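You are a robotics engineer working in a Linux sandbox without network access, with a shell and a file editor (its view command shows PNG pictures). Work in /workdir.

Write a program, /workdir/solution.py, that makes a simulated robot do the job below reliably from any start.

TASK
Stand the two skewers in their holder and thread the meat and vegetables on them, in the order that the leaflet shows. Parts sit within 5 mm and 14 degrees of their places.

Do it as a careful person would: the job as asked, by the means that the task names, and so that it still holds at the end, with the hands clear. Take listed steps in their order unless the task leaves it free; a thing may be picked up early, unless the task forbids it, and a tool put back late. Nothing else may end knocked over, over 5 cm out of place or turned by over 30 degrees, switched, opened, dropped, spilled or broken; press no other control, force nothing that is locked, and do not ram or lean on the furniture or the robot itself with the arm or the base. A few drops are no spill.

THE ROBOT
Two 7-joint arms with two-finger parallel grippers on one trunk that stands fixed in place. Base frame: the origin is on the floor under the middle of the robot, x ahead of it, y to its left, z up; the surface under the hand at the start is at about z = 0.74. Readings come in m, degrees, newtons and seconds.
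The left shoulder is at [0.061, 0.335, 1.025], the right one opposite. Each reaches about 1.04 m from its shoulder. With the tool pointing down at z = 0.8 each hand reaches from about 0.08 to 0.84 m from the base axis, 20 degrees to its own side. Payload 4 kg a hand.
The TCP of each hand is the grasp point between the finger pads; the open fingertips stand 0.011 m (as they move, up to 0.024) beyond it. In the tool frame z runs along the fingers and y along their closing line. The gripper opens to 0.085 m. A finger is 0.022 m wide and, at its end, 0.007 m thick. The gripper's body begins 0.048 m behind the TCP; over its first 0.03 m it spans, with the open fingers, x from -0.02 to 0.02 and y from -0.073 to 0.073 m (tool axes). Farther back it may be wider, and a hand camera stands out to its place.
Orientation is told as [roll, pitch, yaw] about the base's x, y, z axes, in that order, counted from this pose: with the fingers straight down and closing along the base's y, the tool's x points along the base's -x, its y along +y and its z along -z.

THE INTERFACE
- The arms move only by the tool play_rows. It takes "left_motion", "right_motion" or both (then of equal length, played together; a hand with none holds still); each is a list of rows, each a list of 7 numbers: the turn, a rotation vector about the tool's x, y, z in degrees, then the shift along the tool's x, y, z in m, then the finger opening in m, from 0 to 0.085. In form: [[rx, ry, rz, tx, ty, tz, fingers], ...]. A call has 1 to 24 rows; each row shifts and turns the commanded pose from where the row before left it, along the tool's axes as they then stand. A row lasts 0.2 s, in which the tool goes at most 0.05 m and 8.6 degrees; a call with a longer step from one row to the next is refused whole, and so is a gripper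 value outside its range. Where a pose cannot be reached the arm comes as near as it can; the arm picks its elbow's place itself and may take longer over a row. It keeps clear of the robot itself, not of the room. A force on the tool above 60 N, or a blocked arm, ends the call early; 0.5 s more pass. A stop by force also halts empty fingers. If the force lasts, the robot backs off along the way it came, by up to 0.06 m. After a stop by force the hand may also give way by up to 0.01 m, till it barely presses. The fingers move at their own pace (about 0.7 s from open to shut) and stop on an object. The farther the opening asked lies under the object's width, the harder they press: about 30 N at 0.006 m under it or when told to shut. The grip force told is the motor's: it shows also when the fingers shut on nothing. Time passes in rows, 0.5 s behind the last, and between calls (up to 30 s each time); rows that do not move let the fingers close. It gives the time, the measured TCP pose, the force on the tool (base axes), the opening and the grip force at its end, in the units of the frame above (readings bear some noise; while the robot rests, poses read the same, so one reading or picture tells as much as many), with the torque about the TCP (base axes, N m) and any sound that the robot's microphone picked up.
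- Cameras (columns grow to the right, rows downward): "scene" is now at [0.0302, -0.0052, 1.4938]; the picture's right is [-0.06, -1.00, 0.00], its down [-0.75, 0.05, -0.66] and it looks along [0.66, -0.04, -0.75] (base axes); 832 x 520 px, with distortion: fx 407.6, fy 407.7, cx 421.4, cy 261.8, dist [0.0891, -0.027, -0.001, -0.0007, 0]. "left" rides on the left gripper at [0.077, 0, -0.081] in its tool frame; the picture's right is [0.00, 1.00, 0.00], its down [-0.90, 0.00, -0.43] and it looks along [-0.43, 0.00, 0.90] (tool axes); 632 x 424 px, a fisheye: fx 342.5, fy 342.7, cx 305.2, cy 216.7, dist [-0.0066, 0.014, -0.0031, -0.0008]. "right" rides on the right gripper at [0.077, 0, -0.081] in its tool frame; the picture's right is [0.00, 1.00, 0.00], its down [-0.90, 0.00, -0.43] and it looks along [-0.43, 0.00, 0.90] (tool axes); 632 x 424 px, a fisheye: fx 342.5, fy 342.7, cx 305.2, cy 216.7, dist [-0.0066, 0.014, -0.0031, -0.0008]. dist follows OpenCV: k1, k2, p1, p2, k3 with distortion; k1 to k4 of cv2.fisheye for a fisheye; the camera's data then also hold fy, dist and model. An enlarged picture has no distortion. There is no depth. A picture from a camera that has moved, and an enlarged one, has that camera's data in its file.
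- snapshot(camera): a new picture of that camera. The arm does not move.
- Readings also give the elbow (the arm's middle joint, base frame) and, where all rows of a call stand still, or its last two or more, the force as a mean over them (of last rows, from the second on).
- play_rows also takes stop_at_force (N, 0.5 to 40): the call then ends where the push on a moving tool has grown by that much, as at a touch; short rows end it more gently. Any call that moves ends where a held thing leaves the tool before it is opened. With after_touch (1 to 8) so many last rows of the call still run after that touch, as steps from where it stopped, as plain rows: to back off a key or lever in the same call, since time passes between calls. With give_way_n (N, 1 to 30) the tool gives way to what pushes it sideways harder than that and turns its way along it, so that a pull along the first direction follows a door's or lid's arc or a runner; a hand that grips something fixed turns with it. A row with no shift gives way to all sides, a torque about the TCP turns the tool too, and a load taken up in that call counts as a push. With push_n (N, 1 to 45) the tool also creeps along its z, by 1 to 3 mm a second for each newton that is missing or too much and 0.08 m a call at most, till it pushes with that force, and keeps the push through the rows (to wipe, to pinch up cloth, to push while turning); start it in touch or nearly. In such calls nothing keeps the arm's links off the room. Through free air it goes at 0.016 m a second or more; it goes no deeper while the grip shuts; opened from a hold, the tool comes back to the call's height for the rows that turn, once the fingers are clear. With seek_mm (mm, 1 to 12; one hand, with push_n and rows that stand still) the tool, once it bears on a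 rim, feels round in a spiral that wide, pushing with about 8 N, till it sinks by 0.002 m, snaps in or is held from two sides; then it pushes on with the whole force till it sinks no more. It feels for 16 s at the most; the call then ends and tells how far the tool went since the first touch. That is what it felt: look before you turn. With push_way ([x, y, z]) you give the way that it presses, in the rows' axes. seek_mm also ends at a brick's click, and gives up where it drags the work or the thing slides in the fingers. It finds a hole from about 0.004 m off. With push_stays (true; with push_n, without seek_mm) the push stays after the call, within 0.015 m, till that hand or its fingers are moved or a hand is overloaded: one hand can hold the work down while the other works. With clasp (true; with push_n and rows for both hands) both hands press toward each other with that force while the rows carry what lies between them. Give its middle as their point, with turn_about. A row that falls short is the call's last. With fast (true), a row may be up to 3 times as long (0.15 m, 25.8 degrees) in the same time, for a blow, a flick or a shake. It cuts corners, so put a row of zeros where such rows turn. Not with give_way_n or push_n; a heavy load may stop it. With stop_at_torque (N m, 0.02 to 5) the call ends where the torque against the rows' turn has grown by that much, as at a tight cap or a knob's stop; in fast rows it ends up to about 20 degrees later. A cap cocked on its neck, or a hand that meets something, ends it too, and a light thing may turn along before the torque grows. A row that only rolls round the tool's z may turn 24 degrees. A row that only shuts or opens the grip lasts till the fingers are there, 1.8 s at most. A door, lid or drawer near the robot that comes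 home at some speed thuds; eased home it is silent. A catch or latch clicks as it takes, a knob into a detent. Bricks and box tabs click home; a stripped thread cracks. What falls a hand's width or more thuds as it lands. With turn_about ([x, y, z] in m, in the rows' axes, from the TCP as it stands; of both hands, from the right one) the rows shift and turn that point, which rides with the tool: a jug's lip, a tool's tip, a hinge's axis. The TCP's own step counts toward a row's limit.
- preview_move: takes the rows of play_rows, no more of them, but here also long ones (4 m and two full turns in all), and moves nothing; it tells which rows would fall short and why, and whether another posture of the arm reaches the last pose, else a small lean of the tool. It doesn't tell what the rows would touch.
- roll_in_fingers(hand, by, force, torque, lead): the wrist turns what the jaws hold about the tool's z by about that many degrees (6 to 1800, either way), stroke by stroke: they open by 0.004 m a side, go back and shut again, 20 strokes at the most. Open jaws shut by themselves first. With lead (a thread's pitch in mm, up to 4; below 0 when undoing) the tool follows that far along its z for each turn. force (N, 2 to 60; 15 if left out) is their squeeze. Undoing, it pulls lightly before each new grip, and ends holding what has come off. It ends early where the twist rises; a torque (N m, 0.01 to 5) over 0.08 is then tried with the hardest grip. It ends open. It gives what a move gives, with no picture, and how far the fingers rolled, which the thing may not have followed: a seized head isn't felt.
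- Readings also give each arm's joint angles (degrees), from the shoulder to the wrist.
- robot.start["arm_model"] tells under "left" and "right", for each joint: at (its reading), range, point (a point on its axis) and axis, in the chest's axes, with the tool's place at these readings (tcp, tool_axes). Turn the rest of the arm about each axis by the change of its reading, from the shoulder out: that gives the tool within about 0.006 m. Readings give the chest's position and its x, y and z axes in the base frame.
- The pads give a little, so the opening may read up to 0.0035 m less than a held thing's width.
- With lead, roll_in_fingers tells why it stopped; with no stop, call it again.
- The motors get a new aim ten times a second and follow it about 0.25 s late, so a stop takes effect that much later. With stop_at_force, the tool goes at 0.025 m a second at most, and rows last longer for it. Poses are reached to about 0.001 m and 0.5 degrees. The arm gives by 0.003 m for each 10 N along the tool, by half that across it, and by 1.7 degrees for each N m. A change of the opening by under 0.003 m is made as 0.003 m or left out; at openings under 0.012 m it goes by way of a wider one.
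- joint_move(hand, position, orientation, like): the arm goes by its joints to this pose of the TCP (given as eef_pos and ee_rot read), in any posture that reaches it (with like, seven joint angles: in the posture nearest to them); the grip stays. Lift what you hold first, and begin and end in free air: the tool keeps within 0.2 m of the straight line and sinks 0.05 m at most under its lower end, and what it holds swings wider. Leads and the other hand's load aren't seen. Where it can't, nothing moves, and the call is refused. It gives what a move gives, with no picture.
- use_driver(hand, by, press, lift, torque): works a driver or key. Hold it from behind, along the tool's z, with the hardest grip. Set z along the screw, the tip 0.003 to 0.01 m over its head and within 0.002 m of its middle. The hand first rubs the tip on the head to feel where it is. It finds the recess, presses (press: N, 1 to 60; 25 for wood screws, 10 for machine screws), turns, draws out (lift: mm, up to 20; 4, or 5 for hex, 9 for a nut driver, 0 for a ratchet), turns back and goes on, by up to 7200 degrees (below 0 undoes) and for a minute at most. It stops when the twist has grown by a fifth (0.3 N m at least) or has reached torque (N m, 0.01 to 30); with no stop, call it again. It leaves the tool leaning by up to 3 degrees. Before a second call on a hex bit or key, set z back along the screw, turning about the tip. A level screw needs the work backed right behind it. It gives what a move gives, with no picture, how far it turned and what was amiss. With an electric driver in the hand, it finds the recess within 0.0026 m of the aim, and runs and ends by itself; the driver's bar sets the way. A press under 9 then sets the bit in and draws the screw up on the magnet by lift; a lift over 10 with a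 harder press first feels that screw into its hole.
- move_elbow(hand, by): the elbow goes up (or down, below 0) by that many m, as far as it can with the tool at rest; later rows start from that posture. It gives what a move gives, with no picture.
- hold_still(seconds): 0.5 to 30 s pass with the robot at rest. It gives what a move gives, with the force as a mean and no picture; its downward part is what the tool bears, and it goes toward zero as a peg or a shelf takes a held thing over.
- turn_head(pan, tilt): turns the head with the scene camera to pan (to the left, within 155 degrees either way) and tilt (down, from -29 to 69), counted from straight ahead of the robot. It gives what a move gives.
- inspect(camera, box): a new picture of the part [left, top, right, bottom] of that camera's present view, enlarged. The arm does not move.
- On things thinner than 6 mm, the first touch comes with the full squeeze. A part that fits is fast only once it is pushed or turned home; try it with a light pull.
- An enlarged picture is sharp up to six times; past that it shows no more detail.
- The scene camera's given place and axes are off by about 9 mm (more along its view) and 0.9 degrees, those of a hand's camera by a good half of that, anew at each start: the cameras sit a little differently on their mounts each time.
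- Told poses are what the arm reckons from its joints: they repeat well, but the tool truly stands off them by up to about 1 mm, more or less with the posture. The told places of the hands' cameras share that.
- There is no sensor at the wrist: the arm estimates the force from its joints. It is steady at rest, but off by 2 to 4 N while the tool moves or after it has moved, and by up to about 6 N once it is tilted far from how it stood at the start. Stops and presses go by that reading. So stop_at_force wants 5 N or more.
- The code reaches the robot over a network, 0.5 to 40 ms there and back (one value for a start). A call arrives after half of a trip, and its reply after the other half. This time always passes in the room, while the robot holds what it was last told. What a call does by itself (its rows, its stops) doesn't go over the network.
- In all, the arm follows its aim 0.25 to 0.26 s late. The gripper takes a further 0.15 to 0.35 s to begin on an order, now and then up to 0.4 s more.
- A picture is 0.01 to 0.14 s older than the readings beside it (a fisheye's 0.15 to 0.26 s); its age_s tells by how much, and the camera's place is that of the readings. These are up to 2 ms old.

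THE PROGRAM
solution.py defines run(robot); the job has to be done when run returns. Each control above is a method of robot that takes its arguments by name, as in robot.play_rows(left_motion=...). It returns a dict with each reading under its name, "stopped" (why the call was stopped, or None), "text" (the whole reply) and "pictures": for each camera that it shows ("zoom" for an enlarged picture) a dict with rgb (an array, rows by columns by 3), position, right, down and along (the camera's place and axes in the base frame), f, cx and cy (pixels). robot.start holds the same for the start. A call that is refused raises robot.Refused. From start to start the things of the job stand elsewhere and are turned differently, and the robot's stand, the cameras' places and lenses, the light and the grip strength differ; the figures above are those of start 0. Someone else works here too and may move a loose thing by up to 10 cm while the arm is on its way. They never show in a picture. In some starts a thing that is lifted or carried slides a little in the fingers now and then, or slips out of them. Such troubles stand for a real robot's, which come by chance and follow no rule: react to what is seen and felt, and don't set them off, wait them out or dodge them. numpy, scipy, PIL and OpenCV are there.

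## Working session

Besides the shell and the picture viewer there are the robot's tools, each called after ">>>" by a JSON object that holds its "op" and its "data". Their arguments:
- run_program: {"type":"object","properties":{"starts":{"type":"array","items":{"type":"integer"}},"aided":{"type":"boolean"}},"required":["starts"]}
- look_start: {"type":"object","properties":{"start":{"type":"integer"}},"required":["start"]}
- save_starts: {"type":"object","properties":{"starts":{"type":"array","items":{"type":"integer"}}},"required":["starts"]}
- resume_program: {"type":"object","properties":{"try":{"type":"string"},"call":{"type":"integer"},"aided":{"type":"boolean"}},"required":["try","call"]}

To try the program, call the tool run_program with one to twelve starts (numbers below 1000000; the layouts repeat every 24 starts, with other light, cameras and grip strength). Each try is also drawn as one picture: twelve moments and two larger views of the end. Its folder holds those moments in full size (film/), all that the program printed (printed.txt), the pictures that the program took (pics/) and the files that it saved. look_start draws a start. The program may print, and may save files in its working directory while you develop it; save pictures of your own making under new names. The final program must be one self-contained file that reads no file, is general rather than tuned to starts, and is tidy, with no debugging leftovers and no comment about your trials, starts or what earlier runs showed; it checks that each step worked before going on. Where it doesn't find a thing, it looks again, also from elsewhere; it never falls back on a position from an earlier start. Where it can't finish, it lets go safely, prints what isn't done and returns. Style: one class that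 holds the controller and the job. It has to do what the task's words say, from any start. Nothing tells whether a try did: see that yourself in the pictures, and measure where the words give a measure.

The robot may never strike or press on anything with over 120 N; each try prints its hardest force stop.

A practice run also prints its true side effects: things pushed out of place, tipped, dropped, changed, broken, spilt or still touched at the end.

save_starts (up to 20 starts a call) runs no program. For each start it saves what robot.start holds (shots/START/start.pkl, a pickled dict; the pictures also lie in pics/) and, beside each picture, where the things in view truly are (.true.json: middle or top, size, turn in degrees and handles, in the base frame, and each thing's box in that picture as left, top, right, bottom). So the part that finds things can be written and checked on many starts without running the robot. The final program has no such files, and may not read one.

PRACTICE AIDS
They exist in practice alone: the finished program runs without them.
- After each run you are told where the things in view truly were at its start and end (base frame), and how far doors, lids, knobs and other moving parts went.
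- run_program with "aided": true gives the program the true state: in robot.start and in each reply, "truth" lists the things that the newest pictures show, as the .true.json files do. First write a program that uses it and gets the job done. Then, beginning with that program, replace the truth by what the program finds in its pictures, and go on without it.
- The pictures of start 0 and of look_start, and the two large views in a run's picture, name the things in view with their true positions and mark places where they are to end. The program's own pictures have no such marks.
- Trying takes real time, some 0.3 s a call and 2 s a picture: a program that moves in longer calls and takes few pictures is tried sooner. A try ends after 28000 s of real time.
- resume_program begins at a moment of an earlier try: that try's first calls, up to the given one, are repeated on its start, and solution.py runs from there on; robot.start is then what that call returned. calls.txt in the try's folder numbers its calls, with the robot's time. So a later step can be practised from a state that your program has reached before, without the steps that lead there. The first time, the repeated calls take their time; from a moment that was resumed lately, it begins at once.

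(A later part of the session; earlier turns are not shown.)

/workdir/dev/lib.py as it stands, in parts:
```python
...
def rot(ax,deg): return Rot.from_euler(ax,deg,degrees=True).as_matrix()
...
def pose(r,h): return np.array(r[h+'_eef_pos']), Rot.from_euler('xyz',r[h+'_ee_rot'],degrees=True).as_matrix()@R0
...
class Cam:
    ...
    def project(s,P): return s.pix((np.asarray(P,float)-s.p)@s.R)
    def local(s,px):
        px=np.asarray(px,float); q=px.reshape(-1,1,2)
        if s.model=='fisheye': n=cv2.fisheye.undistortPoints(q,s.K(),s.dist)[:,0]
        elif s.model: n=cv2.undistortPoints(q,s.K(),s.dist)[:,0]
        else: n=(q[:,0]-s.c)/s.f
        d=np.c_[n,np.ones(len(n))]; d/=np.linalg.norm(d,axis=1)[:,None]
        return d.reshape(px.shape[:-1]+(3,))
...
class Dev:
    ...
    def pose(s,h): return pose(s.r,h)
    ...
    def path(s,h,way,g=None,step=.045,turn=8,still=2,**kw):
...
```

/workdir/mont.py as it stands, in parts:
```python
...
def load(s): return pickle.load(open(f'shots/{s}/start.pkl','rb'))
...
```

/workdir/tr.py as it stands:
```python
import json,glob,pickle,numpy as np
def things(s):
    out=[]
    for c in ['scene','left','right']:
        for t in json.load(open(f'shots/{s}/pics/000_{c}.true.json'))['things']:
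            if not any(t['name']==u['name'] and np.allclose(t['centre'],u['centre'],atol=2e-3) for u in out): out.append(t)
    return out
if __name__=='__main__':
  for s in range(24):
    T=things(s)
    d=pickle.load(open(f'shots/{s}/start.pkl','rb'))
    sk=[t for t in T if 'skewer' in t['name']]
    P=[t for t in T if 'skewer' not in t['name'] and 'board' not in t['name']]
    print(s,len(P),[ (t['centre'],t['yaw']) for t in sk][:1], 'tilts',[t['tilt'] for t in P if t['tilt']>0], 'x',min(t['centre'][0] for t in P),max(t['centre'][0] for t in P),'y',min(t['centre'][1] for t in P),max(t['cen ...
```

View /workdir/v/a.png

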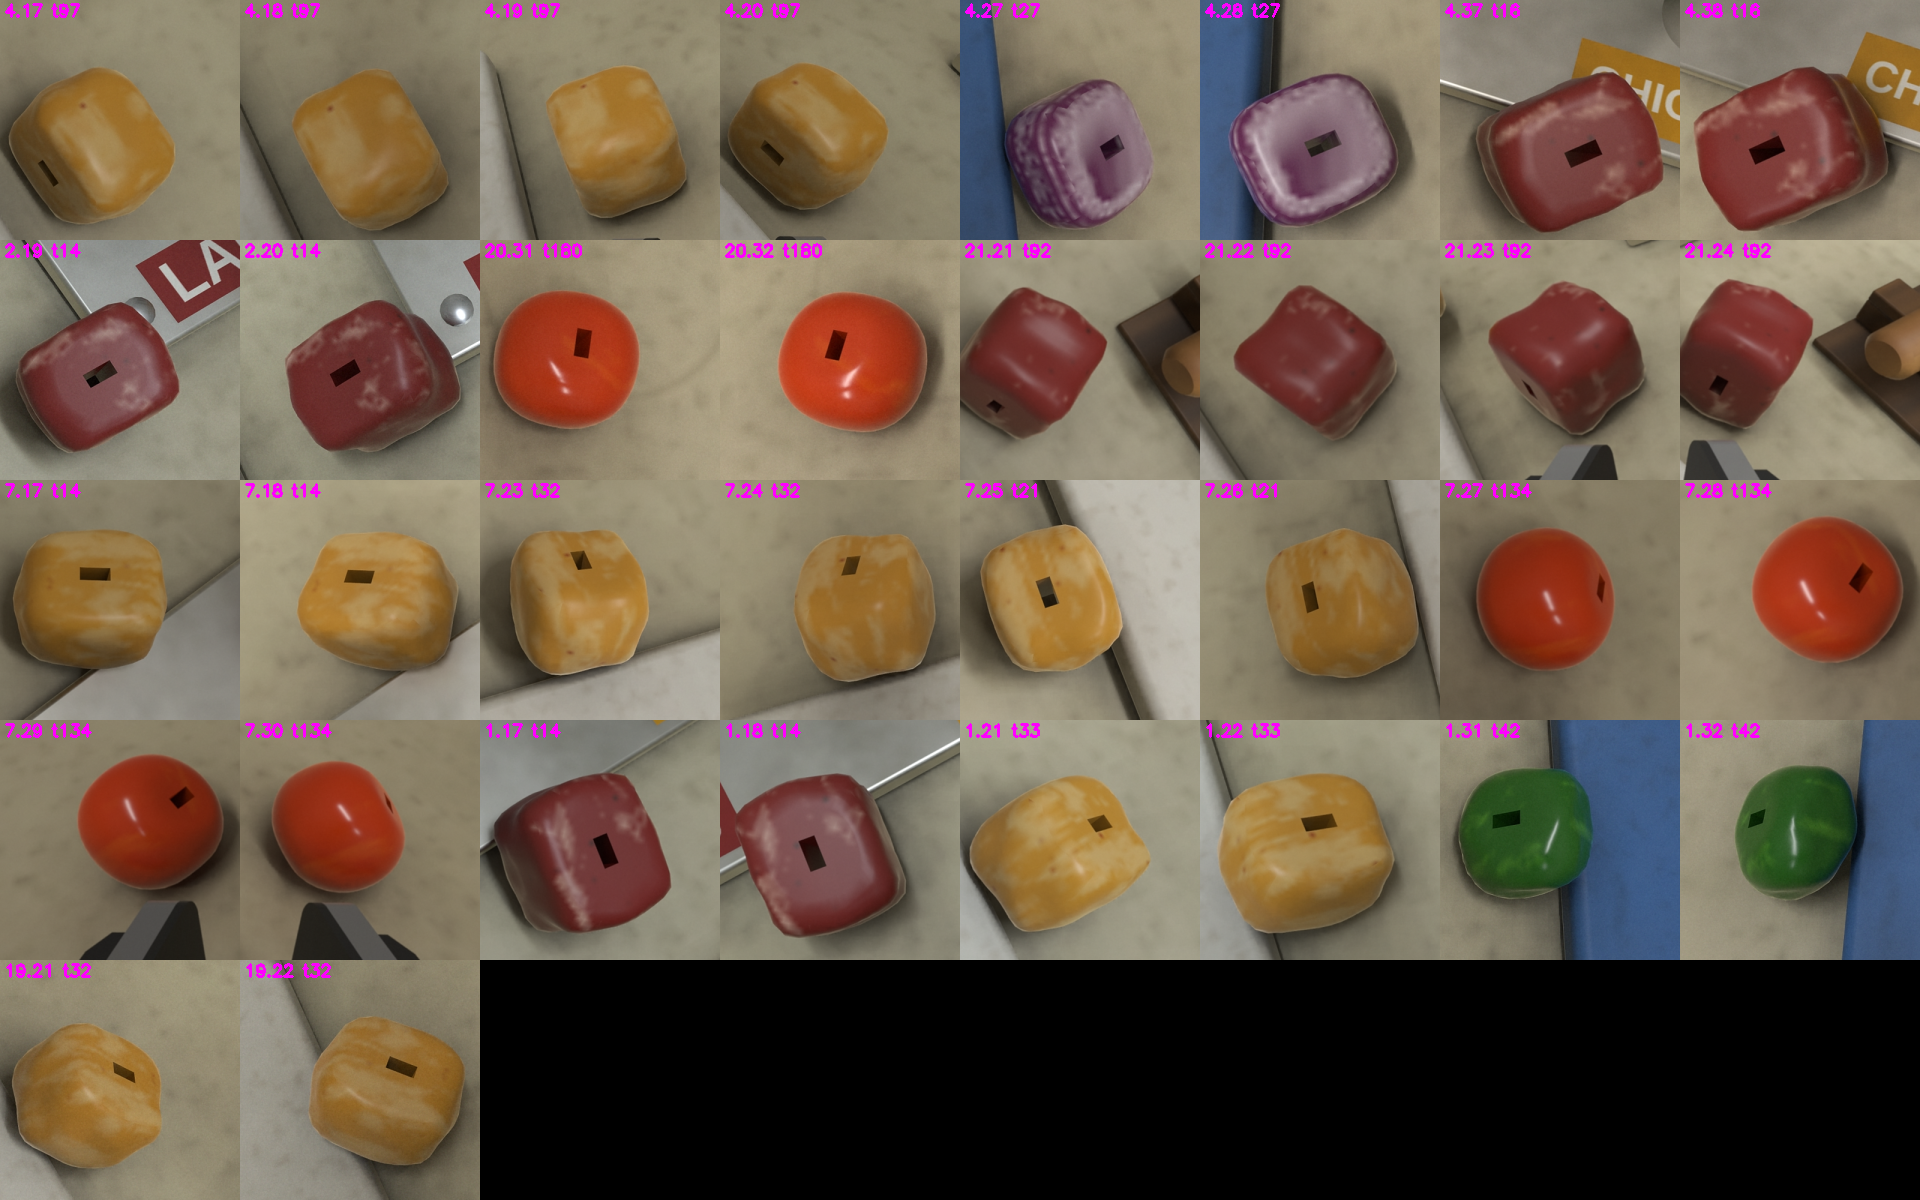

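```bash
cd /workdir && python3 -c "
import pickle,numpy as np
np.set_printoptions(suppress=True,linewidth=200,precision=3)
d=pickle.load(open('shots/0/start.pkl','rb'))
m=d['arm_model']
print(m.keys())
for h in ('left','right'):
    print(h,m[h])
for s in range(24):
    d=pickle.load(open(f'shots/{s}/start.pkl','rb'))
    print(s,[ (np.round(d[h+'_joint angles']).astype(int).tolist(),np.round(d[h+'_eef_pos'],2).tolist()) for h in ('left','right')],np.round(d['left_ee_rot']),np.round(d['right_ee_rot']))
"; tail -30 runs/010_start2/out.txt | cut -c1-200
```

```text
dict_keys(['left', 'right'])
left {'at': [7.99, 32.7, -28.87, 71.67, 15.37, 79.41, 144.2], 'range': [[-175.0, 175.0], [-126.0, 126.0], [-175.0, 175.0], [2.0, 145.0], [-175.0, 175.0], [-117.0, 117.0], [-175.0, 175.0]], 'point': [[0.06, 0.33, -0.1284], [0.0607, 0.3353, 0.0], [0.1742, 0.3258, 0.177], [0.2834, 0.3049, 0.3557], [0.4463, 0.1799, 0.3189], [0.5306, 0.1189, 0.2994], [0.5304, 0.1188, 0.1319]], 'axis': [[0.0, 0.0, -1.0], [0.139, 0.9903, 0.0], [0.5351, -0.0751, 0.8415], [0.5241, 0.8107, -0.2609], [0.7973, -0.5747, -0.1846], [0.5847, 0.8112, -0.0003], [-0.0008, 0.0002, -1.0]], 'slides': [False, False, False, False, False, False, False], 'tcp': [0.5303, 0.1188, -0.0101], 'tool_axes': [[-1.0, -0.0004, 0.0008], [-0.0004, 1.0, 0.0002], [-0.0008, 0.0002, -1.0]]}
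right {'at': [-30.89, 39.54, -61.63, 80.38, 34.63, 80.21, 149.21], 'range': [[-175.0, 175.0], [-126.0, 126.0], [-175.0, 175.0], [2.0, 145.0], [-175.0, 175.0], [-117.0, 117.0], [-175.0, 175.0]], 'point': [[0.06, -0.33, -0.1284], [0.0572, -0.3346, 0.0], [0.1689, -0.4088, 0.1622], [0.2817, -0.4728, 0.328], [0.456, -0.3628, 0.2963], [0.5456, -0.3092, 0.2784], [0.5456, -0.309, 0.1109]], 'axis': [[0.0, 0.0, 1.0], [0.5134, 0.8582, 0.0], [-0.5464, 0.3268, -0.7711], [-0.3384, 0.7561, 0.5602], [-0.8466, -0.5045, 0.1694], [-0.5118, 0.8591, 0.0003], [-0.0004, -0.0006, 1.0]], 'slides': [False, False, False, False, False, False, False], 'tcp': [0.5456, -0.3089, -0.0311], 'tool_axes': [[-1.0, 0.0, -0.0004], [0.0, 1.0, 0.0006], [0.0004, 0.0006, -1.0]]}
0 [([8, 33, -29, 72, 15, 79, 144], [0.53, 0.12, 1.01]), ([-31, 40, -62, 80, 35, 80, 149], [0.55, -0.31, 0.99])] [0. 0. 0.] [0. 0. 0.]
1 [([-9, 14, -39, 87, 9, 83, 150], [0.42, 0.19, 1.09]), ([1, 19, -36, 79, 11, 86, 143], [0.44, -0.14, 1.09])] [0. 0. 0.] [0. 0. 0.]
2 [([7, 20, -31, 81, 10, 82, 142], [0.44, 0.12, 1.07]), ([-42, 39, -85, 92, 38, 86, 135], [0.46, -0.29, 1.03])] [0. 0. 0.] [0. 0. 0.]
3 [([-9, 19, -25, 91, 8, 72, 163], [0.48, 0.26, 1.02]), ([-17, 32, -56, 81, 26, 81, 142], [0.5, -0.2, 1.03])] [0. 0. 0.] [0. 0. 0.]
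4 [([19, 22, -20, 73, 8, 86, 142], [0.45, 0.08, 1.08]), ([-43, 40, -86, 93, 40, 85, 134], [0.46, -0.29, 1.02])] [0. 0. 0.] [ 0. -0.  0.]
5 [([-12, 27, -42, 85, 18, 74, 149], [0.5, 0.21, 1.01]), ([4, 19, -34, 79, 10, 85, 143], [0.44, -0.13, 1.09])] [0. 0. 0.] [0. 0. 0.]
6 [([-23, 34, -68, 79, 32, 87, 138], [0.5, 0.21, 1.05]), ([-29, 31, -65, 86, 28, 81, 143], [0.48, -0.25, 1.03])] [ 0. -0.  0.] [0. 0. 0.]
7 [([-3, 31, -40, 75, 20, 81, 144], [0.52, 0.16, 1.03]), ([-34, 34, -71, 90, 32, 79, 140], [0.48, -0.26, 1.01])] [0. 0. 0.] [ 0.  0. -0.]
8 [([-2, 33, -40, 78, 21, 76, 142], [0.52, 0.15, 1.0]), ([-37, 30, -75, 81, 29, 90, 144], [0.47, -0.27, 1.09])] [ 0.  0. -0.] [ 0. -0.  0.]
9 [([-9, 11, -35, 86, 6, 84, 154], [0.41, 0.2, 1.1]), ([13, 21, -26, 75, 9, 86, 142], [0.45, -0.1, 1.09])] [0. 0. 0.] [0. 0. 0.]
10 [([4, 13, -24, 83, 6, 84, 151], [0.43, 0.17, 1.1]), ([-18, 19, -57, 85, 16, 85, 141], [0.42, -0.18, 1.09])] [0. 0. 0.] [ 0.  0. -0.]
11 [([-19, 31, -54, 87, 25, 75, 143], [0.5, 0.22, 1.0]), ([-23, 13, -52, 88, 10, 84, 151], [0.41, -0.21, 1.1])] [0. 0. 0.] [0. 0. 0.]
12 [([0, 30, -34, 76, 17, 79, 146], [0.52, 0.16, 1.02]), ([-14, 17, -49, 88, 12, 81, 145], [0.42, -0.18, 1.07])] [0. 0. 0.] [ 0. -0.  0.]
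13 [([8, 36, -34, 70, 19, 79, 140], [0.54, 0.1, 1.0]), ([-30, 34, -68, 89, 32, 78, 139], [0.48, -0.25, 1.01])] [ 0. -0.  0.] [0. 0. 0.]
14 [([-6, 32, -42, 81, 22, 75, 142], [0.52, 0.17, 1.0]), ([-28, 27, -55, 92, 23, 73, 149], [0.48, -0.26, 1.0])] [0. 0. 0.] [0. 0. 0.]
15 [([-37, 28, -67, 89, 26, 80, 148], [0.47, 0.28, 1.04]), ([-1, 34, -40, 77, 22, 77, 141], [0.52, -0.14, 1.0])] [0. 0. 0.] [0. 0. 0.]
16 [([-32, 42, -76, 79, 41, 88, 140], [0.53, 0.28, 1.02]), ([-1, 18, -38, 80, 11, 85, 144], [0.44, -0.15, 1.09])] [ 0. -0.  0.] [0. 0. 0.]
17 [([45, 20, -1, 81, 0, 79, 134], [0.38, 0.0, 1.05]), ([27, 39, 69, 80, -36, 85, -140], [0.55, -0.41, 1.01])] [-0.  0.  0.] [0. 0. 0.]
18 [([-9, 16, -41, 89, 10, 79, 147], [0.42, 0.18, 1.06]), ([1, 33, -36, 77, 19, 76, 143], [0.52, -0.14, 1.0])] [0. 0. 0.] [ 0.  0. -0.]
19 [([8, 33, -28, 74, 15, 77, 144], [0.53, 0.12, 1.0]), ([-35, 40, -76, 85, 39, 84, 138], [0.5, -0.28, 1.02])] [-0.  0.  0.] [ 0. -0. -0.]
20 [([18, 22, -22, 71, 8, 88, 141], [0.45, 0.08, 1.09]), ([-45, 39, -87, 93, 40, 86, 135], [0.46, -0.3, 1.03])] [-0.  0.  0.] [ 0. -0.  0.]
21 [([-4, 33, -41, 80, 21, 76, 142], [0.52, 0.16, 1.0]), ([-8, 18, -45, 82, 13, 84, 143], [0.43, -0.16, 1.09])] [0. 0. 0.] [-0.  0. -0.]
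22 [([6, 33, -33, 72, 18, 79, 143], [0.53, 0.12, 1.01]), ([-27, 33, -55, 86, 27, 76, 150], [0.52, -0.28, 1.0])] [0. 0. 0.] [0. 0. 0.]
23 [([2, 31, -32, 77, 16, 76, 146], [0.52, 0.15, 1.01]), ([-30, 34, -68, 88, 32, 79, 139], [0.49, -0.24, 1.01])] [ 0. -0.  0.] [0. 0. 0.]
36.0 r [ 619.3 -270.4  878.8] err [-0.7 -0.4 -1.2] F [-2.6, -1.5, 3.0] g 0.0852 0.1  
    q [ 42  38  30 103  27  28 -83] elbow [0.26, -0.1589, 1.353]
39.3 r [ 420.3 -570.1 1000.1] err [ 0.3 -0.1  0.1] F [-0.8, -0.3, 1.0] g 0.0852 0.1  
    q [-64  17 -33  99   4  58  31] elbow [0.1071, -0.4411, 1.4279]
42.9 l [678.5 -30.9 827.6] err [-0.6 -0.  -0.5] F [1.6, 0.5, 0.0] g 0.0852 0.0  
    q [ 24  49  -6  91 -45   1  53] elbow [0.35, 0.205, 1.303]
44.4 l [ 609.7 -129.3  829.2] err [ 0.2 -0.6  1.1] F [2.5, 0.1, 0.4] g 0.0852 0.0  
    q [ 46  48   8  92 -51   1  43] elbow [0.2821, 0.1068, 1.3042]
46.4 l [662.5  55.4 824.2] err [-0.1  0.7 -0.9] F [1.9, 0.0, 0.0] g 0.0852 0.1  
    q [ 10  46 -19 102 -38  -9  52] elbow [0.3601, 0.2839, 1.3171]
48.0 l [602.6 -49.7 826.6] err [ 0.3 -0.6  1.5] F [2.1, 0.4, -1.2] g 0.0852 0.0  
    q [ 31  45  -8 103 -51 -12  48] elbow [0.3141, 0.1811, 1.325]
49.7 l [493.5  77.2 821.3] err [-0.7 -0.3 -0.8] F [2.9, 0.6, 0.0] g 0.0852 0.1  
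    q [  0  42 -34 132 -20 -30  40] elbow [0.337, 0.3359, 1.3408]
51.3 l [421.3 -17.6 822.3] err [0.3 0.  0.2] F [2.4, 0.3, -0.2] g 0.0852 0.0  
    q [ 24  41 -33 132 -40 -39  38] elbow [0.3121, 0.2251, 1.345]
53.5 l [585.2 150.5 834.1] err [0.8 0.6 1. ] F [1.4, -0.6, -0.4] g 0.0852 0.1  
    q [ -6  40 -28 122 -24 -20  41] elbow [0.3269, 0.3622, 1.3489]
55.0 l [532.8  40.9 833.3] err [ 0.4 -0.9  0.2] F [2.3, 1.0, 0.2] g 0.0852 0.1  
    q [ 18  39 -24 123 -42 -28  41] elbow [0.3121, 0.2561, 1.354]
57.4 l [796.1 187.9 820.7] err [-0.3  0.5 -1.4] F [1.6, 0.5, -0.7] g 0.0852 0.0  
    q [  8  52  -1  83 -40   6  46] elbow [0.3899, 0.2879, 1.283]
59.0 l [763.7  72.3 821.7] err [ 0.3  0.3 -0.4] F [1.0, 1.8, -0.5] g 0.0852 0.0  
    q [ 29  52  12  84 -44   6  34] elbow [0.3551, 0.1752, 1.281]
61.5 l [485.9 242.9 822.1] err [ 0.  -0.2 -0. ] F [2.0, 0.2, -0.3] g 0.0852 0.0  
    q [-20  39 -32 144 -11 -38  32] elbow [0.306, 0.4239, 1.3529]
63.3 l [474.3 206.3 824.6] err [29.8 75.9  2.5] F [3.0, 0.4, 0.5] g 0.0852 0.0 stopped in row 2 (left hand): the arm was blocked (upper arm on something outside); the commanded pose is now the measure
FAILED
64.2 l [471.2 206.5 826.4] err [  51.2 -153.5 -173.6] F [2.5, 0.2, -0.2] g 0.0852 0.0 stopped in row 1 (left hand): the arm was blocked; the commanded pose is now the measured one ['the left upper arm
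move failed
```

```bash
cd /workdir && grep '  q' runs/010_start4/out.txt | cut -c1-100; grep -A1 -B1 -i 'reach' runs/010_start17/out.txt | cut -c1-400;  grep '  q' runs/010_start17/out.txt | cut -c1-100
```

```text
    q [ 26  40 -16  78  20  56 132] elbow [0.307, 0.218, 1.3471]
    q [32 47 -3 64  3 69 85] elbow [0.323, 0.172, 1.313]
    q [ 27  39   0  89 -24  33  51] elbow [0.297, 0.2149, 1.353]
    q [ 56  46  33  70 -20  61 -24] elbow [0.2371, 0.081, 1.3138]
    q [ 85  65  58  94 -19   7 -47] elbow [0.1, -0.05, 1.2]
    q [ 72  64  64  70 -24  58 -64] elbow [0.1849, -0.0279, 1.207]
    q [ 50   4  59 114  -6  54  13] elbow [0.0881, 0.3101, 1.444]
    q [-25  50 -70  95  59  66 120] elbow [0.3461, -0.4719, 1.299]
    q [-16  50 -58  84  43  71  72] elbow [0.364, -0.4249, 1.2998]
    q [-28  45 -53 100  28  34  29] elbow [0.3152, -0.4719, 1.3269]
    q [  8  33 -20  93  20  48 -36] elbow [0.2871, -0.3029, 1.3781]
    q [ 78  65  70 123  32 -32 -89] elbow [0.152, 0.042, 1.1999]
    q [ 45  40  27  98  28  33 -88] elbow [0.2563, -0.1421, 1.3469]
    q [-59  13 -32 104   3  56  26] elbow [0.1009, -0.411, 1.4361]
    q [ -5  50 -28  99 -63 -13  80] elbow [0.3769, 0.3642, 1.3001]
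    q [  8  50 -30 100 -69 -24  77] elbow [0.38, 0.2942, 1.2961]
    q [  2  71 -43 115 -15 -70  43] elbow [0.4571, 0.327, 1.165]
    q [-20  69 -40 115   3 -54  41] elbow [0.4241, 0.471, 1.181]
    q [-16  42 -25 115 -29 -16  45] elbow [0.327, 0.4141, 1.339]
    q [  5  41 -20 115 -46 -22  46] elbow [0.332, 0.313, 1.345]
    q [-27  39 -32 129 -21 -24  39] elbow [0.2909, 0.455, 1.3539]
    q [ -3  38 -28 129 -41 -33  38] elbow [0.316, 0.3489, 1.3578]
    q [-31  40 -28 123 -23 -20  39] elbow [0.2879, 0.4722, 1.3489]
    q [ -8  38 -23 123 -41 -27  39] elbow [0.3169, 0.3711, 1.3561]
    q [ 55   4  65 115  -6  53  13] elbow [0.0848, 0.3089, 1.4439]
    q [  2  38  14 125   5 -22 -16] elbow [0.3201, -0.3261, 1.356]
    q [-24  37   6 125  24 -24 -16] elbow [0.2931, -0.437, 1.359]
    q [  9  40  11 111   6 -11 -15] elbow [0.3311, -0.2941, 1.3451]
    q [-18  40  -4 110  21 -10 -12] elbow [0.318, -0.42, 1.3448]
    q [ 16  39  11 118   2 -16 -11] elbow [0.3148, -0.2632, 1.3529]
    q [-11  38  -2 117  19 -16 -10] elbow [0.3161, -0.3851, 1.3539]
    q [ 28  44   8 104   1  -8  -9] elbow [0.32, -0.196, 1.3269]
    q [  4  44  -6 104  14  -8  -4] elbow [0.3539, -0.3171, 1.3259]
    q [ 25  49   6  91   3   0 -10] elbow [0.3509, -0.2012, 1.3001]
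    q [ 3 50 -8 91 11  0 -2] elbow [0.3798, -0.3169, 1.298]
    q [ 33  39   9 118   0 -16  -9] elbow [0.2859, -0.19, 1.351]
    q [  7  39  -3 117  17 -16  -8] elbow [0.324, -0.303, 1.351]
    q [-70  15 -47 104   8  56  20] elbow [0.09, -0.4331, 1.4322]
    q [  41   41   65  101  -48   58 -140] elbow [0.2759, -0.1521, 1.3389]
24.9 r [ 558.7 -304.4  891.2] err [-1.3 -4.4  1.2] F [0.9, 1.5, 0.4] g 0.0852 0.2  ['right hand out of reach, approached as far as the arm can: row 8 (row 8: joint 6, 7 at its end (1 is at the shoulder); short by 0.003 m and 7.0 degrees)']
move failed
    q [ 43  47   2  62   6  63 136] elbow [0.2892, 0.1209, 1.3089]
    q [ 44  56  12  45 -10  79  84] elbow [0.3141, 0.088, 1.2581]
    q [ 45  45  15  77 -33  40  46] elbow [0.2771, 0.1239, 1.3202]
    q [ 61  58  42  49 -29  75 -32] elbow [0.2409, 0.0208, 1.2472]
    q [ 87  73  65  74 -24  25 -52] elbow [0.089, -0.0738, 1.14]
    q [ 70  71  67  46 -27  75 -73] elbow [0.208, -0.0419, 1.1541]
    q [ 58   5  69 115  -8  54  15] elbow [0.0889, 0.3019, 1.444]
    q [  41   41   65  101  -48   58 -140] elbow [0.2759, -0.1521, 1.3389]
```

```bash
cd /workdir && cat > cal4.py <<'EOF'
import sys,time; sys.path.insert(0,'dev')
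from lib import *; from mm import *
np.set_printoptions(suppress=True,precision=2,linewidth=160)
Rm=rot('y',-25.5)@rot('z',90); Tm=np.array([.0775,0,-.081])
def ortho(c,y0,res=.0006,z=.75):
    X,Y=np.meshgrid(np.arange(.86,.47,-res),np.arange(y0+.34,y0-.34,-res),indexing='ij')
    P=np.stack([X,Y,np.full_like(X,z)],-1); uv=c.project(P).astype(np.float32)
    return cv2.remap(c.rgb,uv[...,0],uv[...,1],cv2.INTER_CUBIC),uv,P
def feats(c,y0):
    o,uv,P=ortho(c,y0); g=cv2.cvtColor(o,cv2.COLOR_RGB2GRAY)
    ok=cv2.erode((o.max(2)>45).astype(np.uint8),np.ones((9,9)))
    k,d=cv2.SIFT_create(2500,contrastThreshold=.01).detectAndCompute(g,ok)
    s=np.array([a.size<12 for a in k]); q=np.array([a.pt for a in k],np.float32)[s]
    px=cv2.remap(uv,q[:,:1],q[:,1:],cv2.INTER_LINEAR)[:,0]
    return q,d[s],c.local(px)
def matches(F):
    M=[]
    for i in range(len(F)):
        for j in range(i):
            for a,b in cv2.BFMatcher().knnMatch(F[i][1],F[j][1],k=2):
                if a.distance<.75*b.distance and np.linalg.norm(F[i][0][a.queryIdx]-F[j][0][a.trainIdx])<70:
                    M.append((i,j,F[i][2][a.queryIdx],F[j][2][a.trainIdx]))
    return [np.array(x) for x in zip(*M)]
def ang(ps,Rs,M):
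    i,j,a,b=M; da=np.einsum('nij,nj->ni',Rs[i],a); db=np.einsum('nij,nj->ni',Rs[j],b); w=ps[j]-ps[i]
    e=np.einsum('ni,ni->n',w,np.cross(da,db))
    return 342*e/np.sqrt((np.cross(w,da)**2).sum(1)+(np.cross(w,db)**2).sum(1))
def tri(ps,Rs,M):
    i,j,a,b=M; da=np.einsum('nij,nj->ni',Rs[i],a); db=np.einsum('nij,nj->ni',Rs[j],b)
    n=np.cross(da,db); nn=np.linalg.norm(n,axis=1); w=ps[j]-ps[i]
    ta=np.einsum('ni,ni->n',np.cross(w,db),n)/nn**2
    return ps[i]+da*ta[:,None],nn
if __name__=='__main__':
  out={}
  for s in (1,2,4,7,19,20,21):
    L=pickle.load(open(f'runs/010_start{s}/log.pkl','rb'))
    y0=round(([t for t in L[12]['truth'] if 'beech' in t['name']][0]['centre'][1]+.003)*20)/20
    t0=time.time()
    V=L[:12]+L[13:17]; C=[Cam(v['pic']) for v in V]; who=np.array([0]*6+[1]*6+[2]*4)
    B=[pose(v['r'],h) for v,h in zip(V,['left']*6+['right']*6)]+[(c.p,c.R) for c in C[12:]]
    bp=np.array([b[0] for b in B]); bR=np.array([b[1] for b in B])
    F=[feats(c,y0) for c in C]; M=matches(F)
    def cams(x):
        x=x.reshape(3,6); ps=[];Rs=[]
        for k,c in enumerate(C):
            w=who[k]; dR=Rot.from_rotvec(x[w,3:],degrees=True).as_matrix()
            if w<2: ps.append(bp[k]+bR[k]@(Tm+x[w,:3]*1e-3)); Rs.append(bR[k]@Rm@dR)
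            else: ps.append(bp[k]+x[w,:3]*1e-3); Rs.append(dR@bR[k])
        return np.array(ps),np.array(Rs)
    keep=(who[M[0]]<2)|(who[M[1]]<2); M=[m[keep] for m in M]
    keep=tri(*cams(np.zeros(18)),M)[1]>.15; M=[m[keep] for m in M]
    print(s,y0,'matches',[[int(np.sum((who[M[0]]==a)&(who[M[1]]==b))) for b in range(a+1)] for a in range(3)],round(time.time()-t0,1))
    res={}
    for name,sel in (('own',(who[M[0]]==who[M[1]])),('all',np.ones(len(M[0]),bool))):
        Ms=[m[sel] for m in M]; x=np.zeros(18)
        for fs in (3,.4):
            x=least_squares(lambda x:np.r_[ang(*cams(x),Ms),x*np.tile([.02,.02,.02,.2,.2,.2],3)],x,loss='cauchy',f_scale=fs).x
        a=ang(*cams(x),Ms); P=tri(*cams(x),Ms)[0]
        h,e=np.histogram(P[abs(a)<.5,2],np.arange(.73525,.757,.0005))
        print('  ',name,x[:6],x[6:12],x[12:],'med',np.median(abs(a)).round(2),'z',e[np.argmax(h)]+.00025)
        res[name]=x.reshape(3,6)
    out[s]=dict(y0=y0,**res)
  pickle.dump(out,open('v/cal.pkl','wb'))
EOF
python3 cal4.py; python3 -c "
from tr import *
for t in things(4): print(t)
" | cut -c1-220
```

```text
1 -0.05 matches [[1250], [2230, 825], [850, 765, 0]] 4.0
   own [-5.46  1.31  9.17  0.09  0.11  0.2 ] [-5.08  1.86  0.45 -0.31  0.24  0.21] [0. 0. 0. 0. 0. 0.] med 0.2 z 0.7474999999999986
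   all [-4.8   1.27  8.69  0.15  0.16  0.03] [-4.09  1.4   0.33 -0.46  0.31  0.  ] [ 7.26 -0.95  1.18  0.24 -0.53 -1.27] med 0.25 z 0.7464999999999987
2 -0.15 matches [[927], [1204, 803], [1003, 538, 0]] 3.9
   own [ 0.23 -1.48 -0.56  0.01  0.04 -0.08] [ 0.1   0.38 -1.1   0.43 -0.38  0.02] [0. 0. 0. 0. 0. 0.] med 0.44 z 0.7469999999999987
   all [ 0.65 -1.37 -1.68  0.13  0.06 -0.06] [ 1.66 -0.77 -1.03  0.27 -0.25 -0.16] [ 2.63  4.84 10.31 -0.4  -0.31  0.17] med 0.31 z 0.7449999999999989
4 -0.1 matches [[1015], [2332, 1026], [1147, 895, 0]] 4.1
   own [ 3.22 -2.26 -1.61  0.35  0.64  0.11] [-2.19 -2.67 16.37 -0.21  0.07 -0.01] [0. 0. 0. 0. 0. 0.] med 0.25 z 0.7459999999999988
   all [ 3.09 -2.26 -1.29  0.3   0.62  0.15] [-2.06 -3.18 16.43 -0.36  0.17 -0.22] [ 6.8   2.23 -3.8  -0.6   0.2   0.01] med 0.19 z 0.7469999999999987
7 -0.2 matches [[1482], [1789, 786], [1557, 652, 0]] 4.0
   own [-1.42 -1.07 -8.07  0.21 -0.18  0.38] [-5.18 -1.92 -3.54 -0.04 -0.27 -0.31] [0. 0. 0. 0. 0. 0.] med 0.33 z 0.7464999999999987
   all [-1.29 -1.1  -8.71  0.29 -0.17  0.43] [-3.49 -4.25 -4.23 -0.3   0.06 -0.59] [ 6.6   0.35 -7.73  0.48 -0.66  0.67] med 0.26 z 0.7464999999999987
19 -0.1 matches [[557], [1346, 1036], [763, 840, 0]] 3.9
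   own [  4.13  -1.36 -10.25   0.36   0.11  -0.46] [-5.48 -2.    7.74  0.22  0.07  0.43] [0. 0. 0. 0. 0. 0.] med 0.27 z 0.7459999999999988
   all [ 4.11 -1.53 -9.25  0.19  0.1  -0.24] [-5.35 -1.97  7.44  0.16  0.08  0.42] [ 14.37  -1.45 -10.35  -0.41  -0.46  -0.15] med 0.22 z 0.7474999999999986
20 -0.1 matches [[1068], [2520, 885], [627, 572, 0]] 5.1
   own [-5.18  0.77  4.12  0.14  0.62 -0.26] [-0.31  1.16 -4.99 -0.25  0.04  0.36] [0. 0. 0. 0. 0. 0.] med 0.35 z 0.7484999999999985
   all [-5.45  0.53  4.    0.3   0.68 -0.32] [ 0.48  0.32 -5.88 -0.31  0.14  0.29] [-7.83 12.03  8.53 -0.18  0.01  0.47] med 0.32 z 0.7469999999999987
21 -0.1 matches [[876], [1956, 1141], [474, 680, 0]] 4.4
   own [  2.02   3.1  -10.29  -0.14   0.41   0.17] [ 8.12  2.24 -5.56 -0.55 -0.01 -0.04] [0. 0. 0. 0. 0. 0.] med 0.33 z 0.7464999999999987
   all [  2.31   3.3  -10.44  -0.12   0.38   0.23] [ 8.88  1.45 -5.96 -0.54  0.08 -0.06] [-2.22 -7.83  3.6  -0.73 -1.1   0.64] med 0.26 z 0.7449999999999989
{'name': 'beech-handled skewer', 'centre': [0.556, -0.103, 0.759], 'size': [0.024, 0.024, 0.214], 'yaw': 180.0, 'tilt': 90, 'foot_top_z': [0.747, 0.771], 'box': [378, 295, 473, 310]}
{'name': 'beech-handled skewer', 'centre': [0.604, -0.103, 0.759], 'size': [0.024, 0.024, 0.214], 'yaw': -180.0, 'tilt': 90, 'foot_top_z': [0.747, 0.771], 'box': [377, 278, 468, 292]}
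{'name': 'lamb cube', 'centre': [0.669, -0.13, 0.757], 'size': [0.035, 0.03, 0.028], 'yaw': -49.0, 'tilt': 16, 'foot_top_z': [0.738, 0.777], 'box': [422, 254, 438, 271]}
{'name': 'onion chunk', 'centre': [0.636, -0.51, 0.754], 'size': [0.033, 0.031, 0.018], 'yaw': 106.0, 'tilt': 27, 'foot_top_z': [0.736, 0.772], 'box': [577, 251, 592, 264]}
{'name': 'lamb cube', 'centre': [0.628, 0.256, 0.766], 'size': [0.035, 0.03, 0.028], 'yaw': 10.0, 'tilt': 0, 'foot_top_z': [0.752, 0.78], 'box': [254, 282, 271, 301]}
{'name': 'pepper chunk', 'centre': [0.744, -0.137, 0.756], 'size': [0.03, 0.032, 0.02], 'yaw': -159.0, 'tilt': 0, 'foot_top_z': [0.746, 0.766], 'box': [421, 235, 434, 247]}
{'name': 'lamb cube', 'centre': [0.807, -0.132, 0.754], 'size': [0.035, 0.03, 0.028], 'yaw': 76.0, 'tilt': 0, 'foot_top_z': [0.74, 0.768], 'box': [416, 219, 429, 233]}
{'name': 'chicken cube', 'centre': [0.667, 0.337, 0.765], 'size': [0.038, 0.031, 0.027], 'yaw': 1.0, 'tilt': 0, 'foot_top_z': [0.752, 0.779], 'box': [218, 274, 236, 291]}
{'name': 'pepper chunk', 'centre': [0.701, -0.333, 0.762], 'size': [0.03, 0.032, 0.02], 'yaw': 52.0, 'tilt': 0, 'foot_top_z': [0.752, 0.772], 'box': [500, 238, 515, 250]}
{'name': 'chicken cube', 'centre': [0.746, 0.083, 0.755], 'size': [0.038, 0.031, 0.027], 'yaw': 11.0, 'tilt': 97, 'foot_top_z': [0.738, 0.772], 'box': [335, 242, 348, 257]}
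{'name': 'small tomato', 'centre': [0.733, -0.407, 0.766], 'size': [0.035, 0.035, 0.029], 'yaw': -123.0, 'tilt': 0, 'foot_top_z': [0.752, 0.781], 'box': [528, 225, 539, 238]}
{'name': 'chicken cube', 'centre': [0.7, 0.213, 0.765], 'size': [0.038, 0.031, 0.027], 'yaw': 47.0, 'tilt': 0, 'foot_top_z': [0.752, 0.779], 'box': [276, 257, 294, 274]}
{'name': 'blue prep board', 'centre': [0.667, -0.378, 0.746], 'size': [0.24, 0.25, 0.012], 'yaw': -104.0, 'tilt': 0, 'foot_top_z': [0.74, 0.752], 'box': [480, 218, 586, 302]}
{'name': 'white prep board', 'centre': [0.66, 0.219, 0.746], 'size': [0.24, 0.25, 0.012], 'yaw': -81.0, 'tilt': 0, 'foot_top_z': [0.74, 0.752], 'box': [226, 236, 343, 344]}
```

```bash
cd /workdir && cat > data.py <<'EOF'
import sys,time; sys.path.insert(0,'dev')
from lib import *; from mm import *
from cal4 import Rm,Tm
CAL=pickle.load(open('v/cal.pkl','rb'))
def load(s,which='all'):
    L=pickle.load(open(f'runs/010_start{s}/log.pkl','rb')); X=CAL[s][which]
    for l in L:
        c=Cam(l['pic']); h=l['tag'].split(':')[0]; w=['left','right','scene'].index(h); l['who']=h
        dR=Rot.from_rotvec(X[w,3:],degrees=True).as_matrix()
        if w<2:
            p,R=pose(l['r'],h); base=Cam([m for m in L if m['tag']==h+':cal'][0]['pic']); p0,R0_=pose([m for m in L if m['tag']==h+':cal'][0]['r'],h)
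            told=R@R0_.T@base.R      # told axes of the plain camera at this pose
            rel=told.T@c.R
            c.p=p+R@(Tm+X[w,:3]*1e-3); c.R=R@Rm@dR@rel
        else: c.p=c.p+X[w,:3]*1e-3; c.R=dR@c.R
        l['cam']=c
    return L,CAL[s]['y0']
def lc(rgb):
    g=np.log(rgb.astype(np.float32)+4); return np.stack([g[...,0]-g[...,1],g[...,2]-g[...,1],g.max(-1)],-1)
def samp(c,P):
    uv=c.project(P).astype(np.float32).reshape(-1,1,2); ok=(uv[:,0,0]>0)&(uv[:,0,1]>0)&(uv[:,0,0]<c.rgb.shape[1]-1)&(uv[:,0,1]<c.rgb.shape[0]-1)
    return cv2.remap(c.rgb,uv[...,0],uv[...,1],cv2.INTER_LINEAR)[:,0][ok]
EOF
cat > col.py <<'EOF'
from data import *
rng=np.random.default_rng(0)
def box(c,s,n=150): return np.array(c)+(rng.random((n,3))-.5)*s
D={}
for s in CAL:
    L,y0=load(s); ref={}
    for h in ('left','right','scene'):
        px=np.vstack([samp(l['cam'],np.vstack([box([.505,y0,.74],[.04,.2,0]),box([.645,y0,.74],[.04,.24,0]),box([.79,y0,.74],[.04,.24,0])])) for l in L[:17] if l['who']==h and l['tag']!='scene:all'])
        ref[h]=np.median(lc(px),0); print(s,h,np.median(px,0),ref[h].round(2))
    for l in L:
        c=l['cam']; h=l['who']
        if l['tag']=='scene:all': continue
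        def add(k,P):
            x=samp(c,P)
            if len(x): D.setdefault(k,[]).append(lc(x)-ref[h])
        if 'thing' in l: add(l['thing']['name'],box(l['thing']['centre'],[.02,.02,.014],400))
        elif h=='scene' or l is L[4] or l is L[10]:
            for t in L[12]['truth']:
                if 'board' in t['name']: add(t['name'],box(np.add(t['centre'],[0,0,.006]),[.16,.16,0]))
                elif 'beech' in t['name']:
                    if h=='scene': add('handle',box(np.add(t['centre'],[0,.082,0]),[.008,.04,.008]))
                elif h=='scene': add(t['name'],box(t['centre'],[.02,.02,.014]))
            add('plate',box([.735,y0,.746],[.04,.06,0]))
            if h=='scene': add('rest',box([.58,y0,.745],[.03,.1,0]))
            add('labL',box([.694,y0+.06,.746],[.016,.056,0])); add('labC',box([.694,y0-.06,.746],[.016,.056,0]))
            add('table',box([.645,y0,.74],[.04,.24,0]))
im=np.full((900,1500,3),255,np.uint8); cols=[(255,0,0),(0,160,0),(0,0,255),(255,0,255),(0,200,200),(200,160,0),(0,0,0),(120,120,120),(255,128,0),(128,0,255),(120,60,0),(0,90,120),(255,150,150)]
def xy(a,b): return int((a+1.2)*420),int(900-(b+1.3)*350)
for g in np.arange(-1.2,2.4,.2):
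    cv2.line(im,xy(g,-2),xy(g,2),(225,225,225)); cv2.line(im,xy(-2,g),xy(3,g),(225,225,225)); cv2.putText(im,f'{g:.1f}',xy(g,-1.28),0,.4,(0,0,0)); cv2.putText(im,f'{g:.1f}',xy(-1.19,g),0,.4,(0,0,0))
for (k,v),col in zip(D.items(),cols):
    v=np.vstack(v); print(k,np.percentile(v,[5,25,50,75,95],axis=0).T.round(2).tolist())
    for a,b,_ in v[rng.choice(len(v),1500)]: cv2.circle(im,xy(a,b),1,col,-1)
    cv2.putText(im,k,(1250,20+20*cols.index(col)),0,.6,col,2)
cv2.imwrite('v/a.png',im[:,:,::-1])
EOF
python3 col.py
```

```text
1 left [189. 184. 159.] [ 0.02 -0.14  5.26]
1 right [190. 179. 152.] [ 0.05 -0.16  5.27]
1 scene [158. 153. 132.] [ 0.03 -0.14  5.09]
2 left [213. 209. 183.] [ 0.01 -0.13  5.38]
2 right [212. 207. 176.] [ 0.02 -0.16  5.38]
2 scene [158. 149. 127.] [ 0.06 -0.16  5.09]
4 left [168. 160. 135.] [ 0.05 -0.17  5.15]
4 right [201. 187. 157.] [ 0.07 -0.18  5.32]
4 scene [156. 137. 107.] [ 0.13 -0.23  5.08]
7 left [209. 197. 166.] [ 0.05 -0.16  5.36]
7 right [174. 162. 135.] [ 0.07 -0.17  5.18]
7 scene [150. 162. 138.] [-0.07 -0.16  5.11]
19 left [176. 167. 140.] [ 0.05 -0.17  5.19]
19 right [173. 169. 143.] [ 0.02 -0.16  5.18]
19 scene [145. 135. 107.] [ 0.07 -0.22  5.  ]
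20 left [206. 204. 176.] [ 0.01 -0.14  5.35]
20 right [211. 197. 163.] [ 0.07 -0.18  5.37]
20 scene [142. 137. 117.] [ 0.04 -0.16  4.98]
21 left [221. 213. 181.] [ 0.04 -0.16  5.42]
21 right [231. 209. 169.] [ 0.1  -0.21  5.46]
21 scene [193. 176. 141.] [ 0.09 -0.21  5.28]
blue prep board [[-0.48, -0.45, -0.44, -0.42, -0.39], [0.48, 0.52, 0.54, 0.55, 0.57], [-0.4, -0.28, -0.2, -0.13, -0.08]]
white prep board [[-0.04, -0.04, -0.03, -0.03, 0.25], [0.07, 0.11, 0.11, 0.12, 0.14], [-0.29, 0.08, 0.11, 0.13, 0.16]]
plate [[-0.26, -0.03, -0.02, -0.01, 0.27], [-0.61, 0.06, 0.08, 0.09, 0.1], [-0.81, -0.34, -0.25, -0.17, -0.02]]
labL [[0.02, 0.15, 0.46, 0.81, 0.93], [-0.34, 0.07, 0.1, 0.11, 0.14], [-0.66, -0.43, -0.31, 0.02, 0.21]]
labC [[0.04, 0.11, 0.22, 0.25, 0.28], [-1.16, -0.97, -0.65, -0.21, -0.0], [-0.2, -0.06, -0.01, 0.06, 0.2]]
table [[-0.02, -0.0, 0.0, 0.01, 0.16], [-0.04, -0.01, 0.0, 0.01, 0.12], [-1.35, -0.24, -0.08, -0.01, 0.04]]
lamb cube [[0.32, 0.48, 0.62, 0.72, 0.89], [-0.01, 0.07, 0.1, 0.13, 0.16], [-1.24, -0.66, -0.53, -0.4, -0.23]]
chicken cube [[0.14, 0.17, 0.22, 0.26, 0.3], [-0.76, -0.6, -0.46, -0.33, -0.24], [-0.64, -0.23, -0.14, -0.04, 0.13]]
handle [[0.18, 0.2, 0.22, 0.25, 0.27], [-0.33, -0.29, -0.26, -0.22, -0.15], [-0.38, -0.23, -0.16, -0.02, 0.05]]
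small tomato [[0.73, 0.98, 1.02, 1.06, 1.12], [-0.71, -0.55, -0.46, -0.36, -0.06], [-0.38, -0.21, -0.13, 0.01, 0.13]]
rest [[-0.05, 0.16, 0.2, 0.23, 0.25], [-0.19, -0.15, -0.1, -0.03, 0.16], [-0.93, -0.78, -0.65, -0.54, -0.13]]
onion chunk [[0.06, 0.1, 0.14, 0.28, 0.52], [0.23, 0.26, 0.29, 0.39, 0.58], [-1.12, -0.48, -0.3, -0.16, 0.01]]
pepper chunk [[-0.91, -0.67, -0.63, -0.57, -0.35], [-0.87, -0.7, -0.63, -0.54, -0.17], [-1.54, -0.87, -0.79, -0.64, -0.44]]
```

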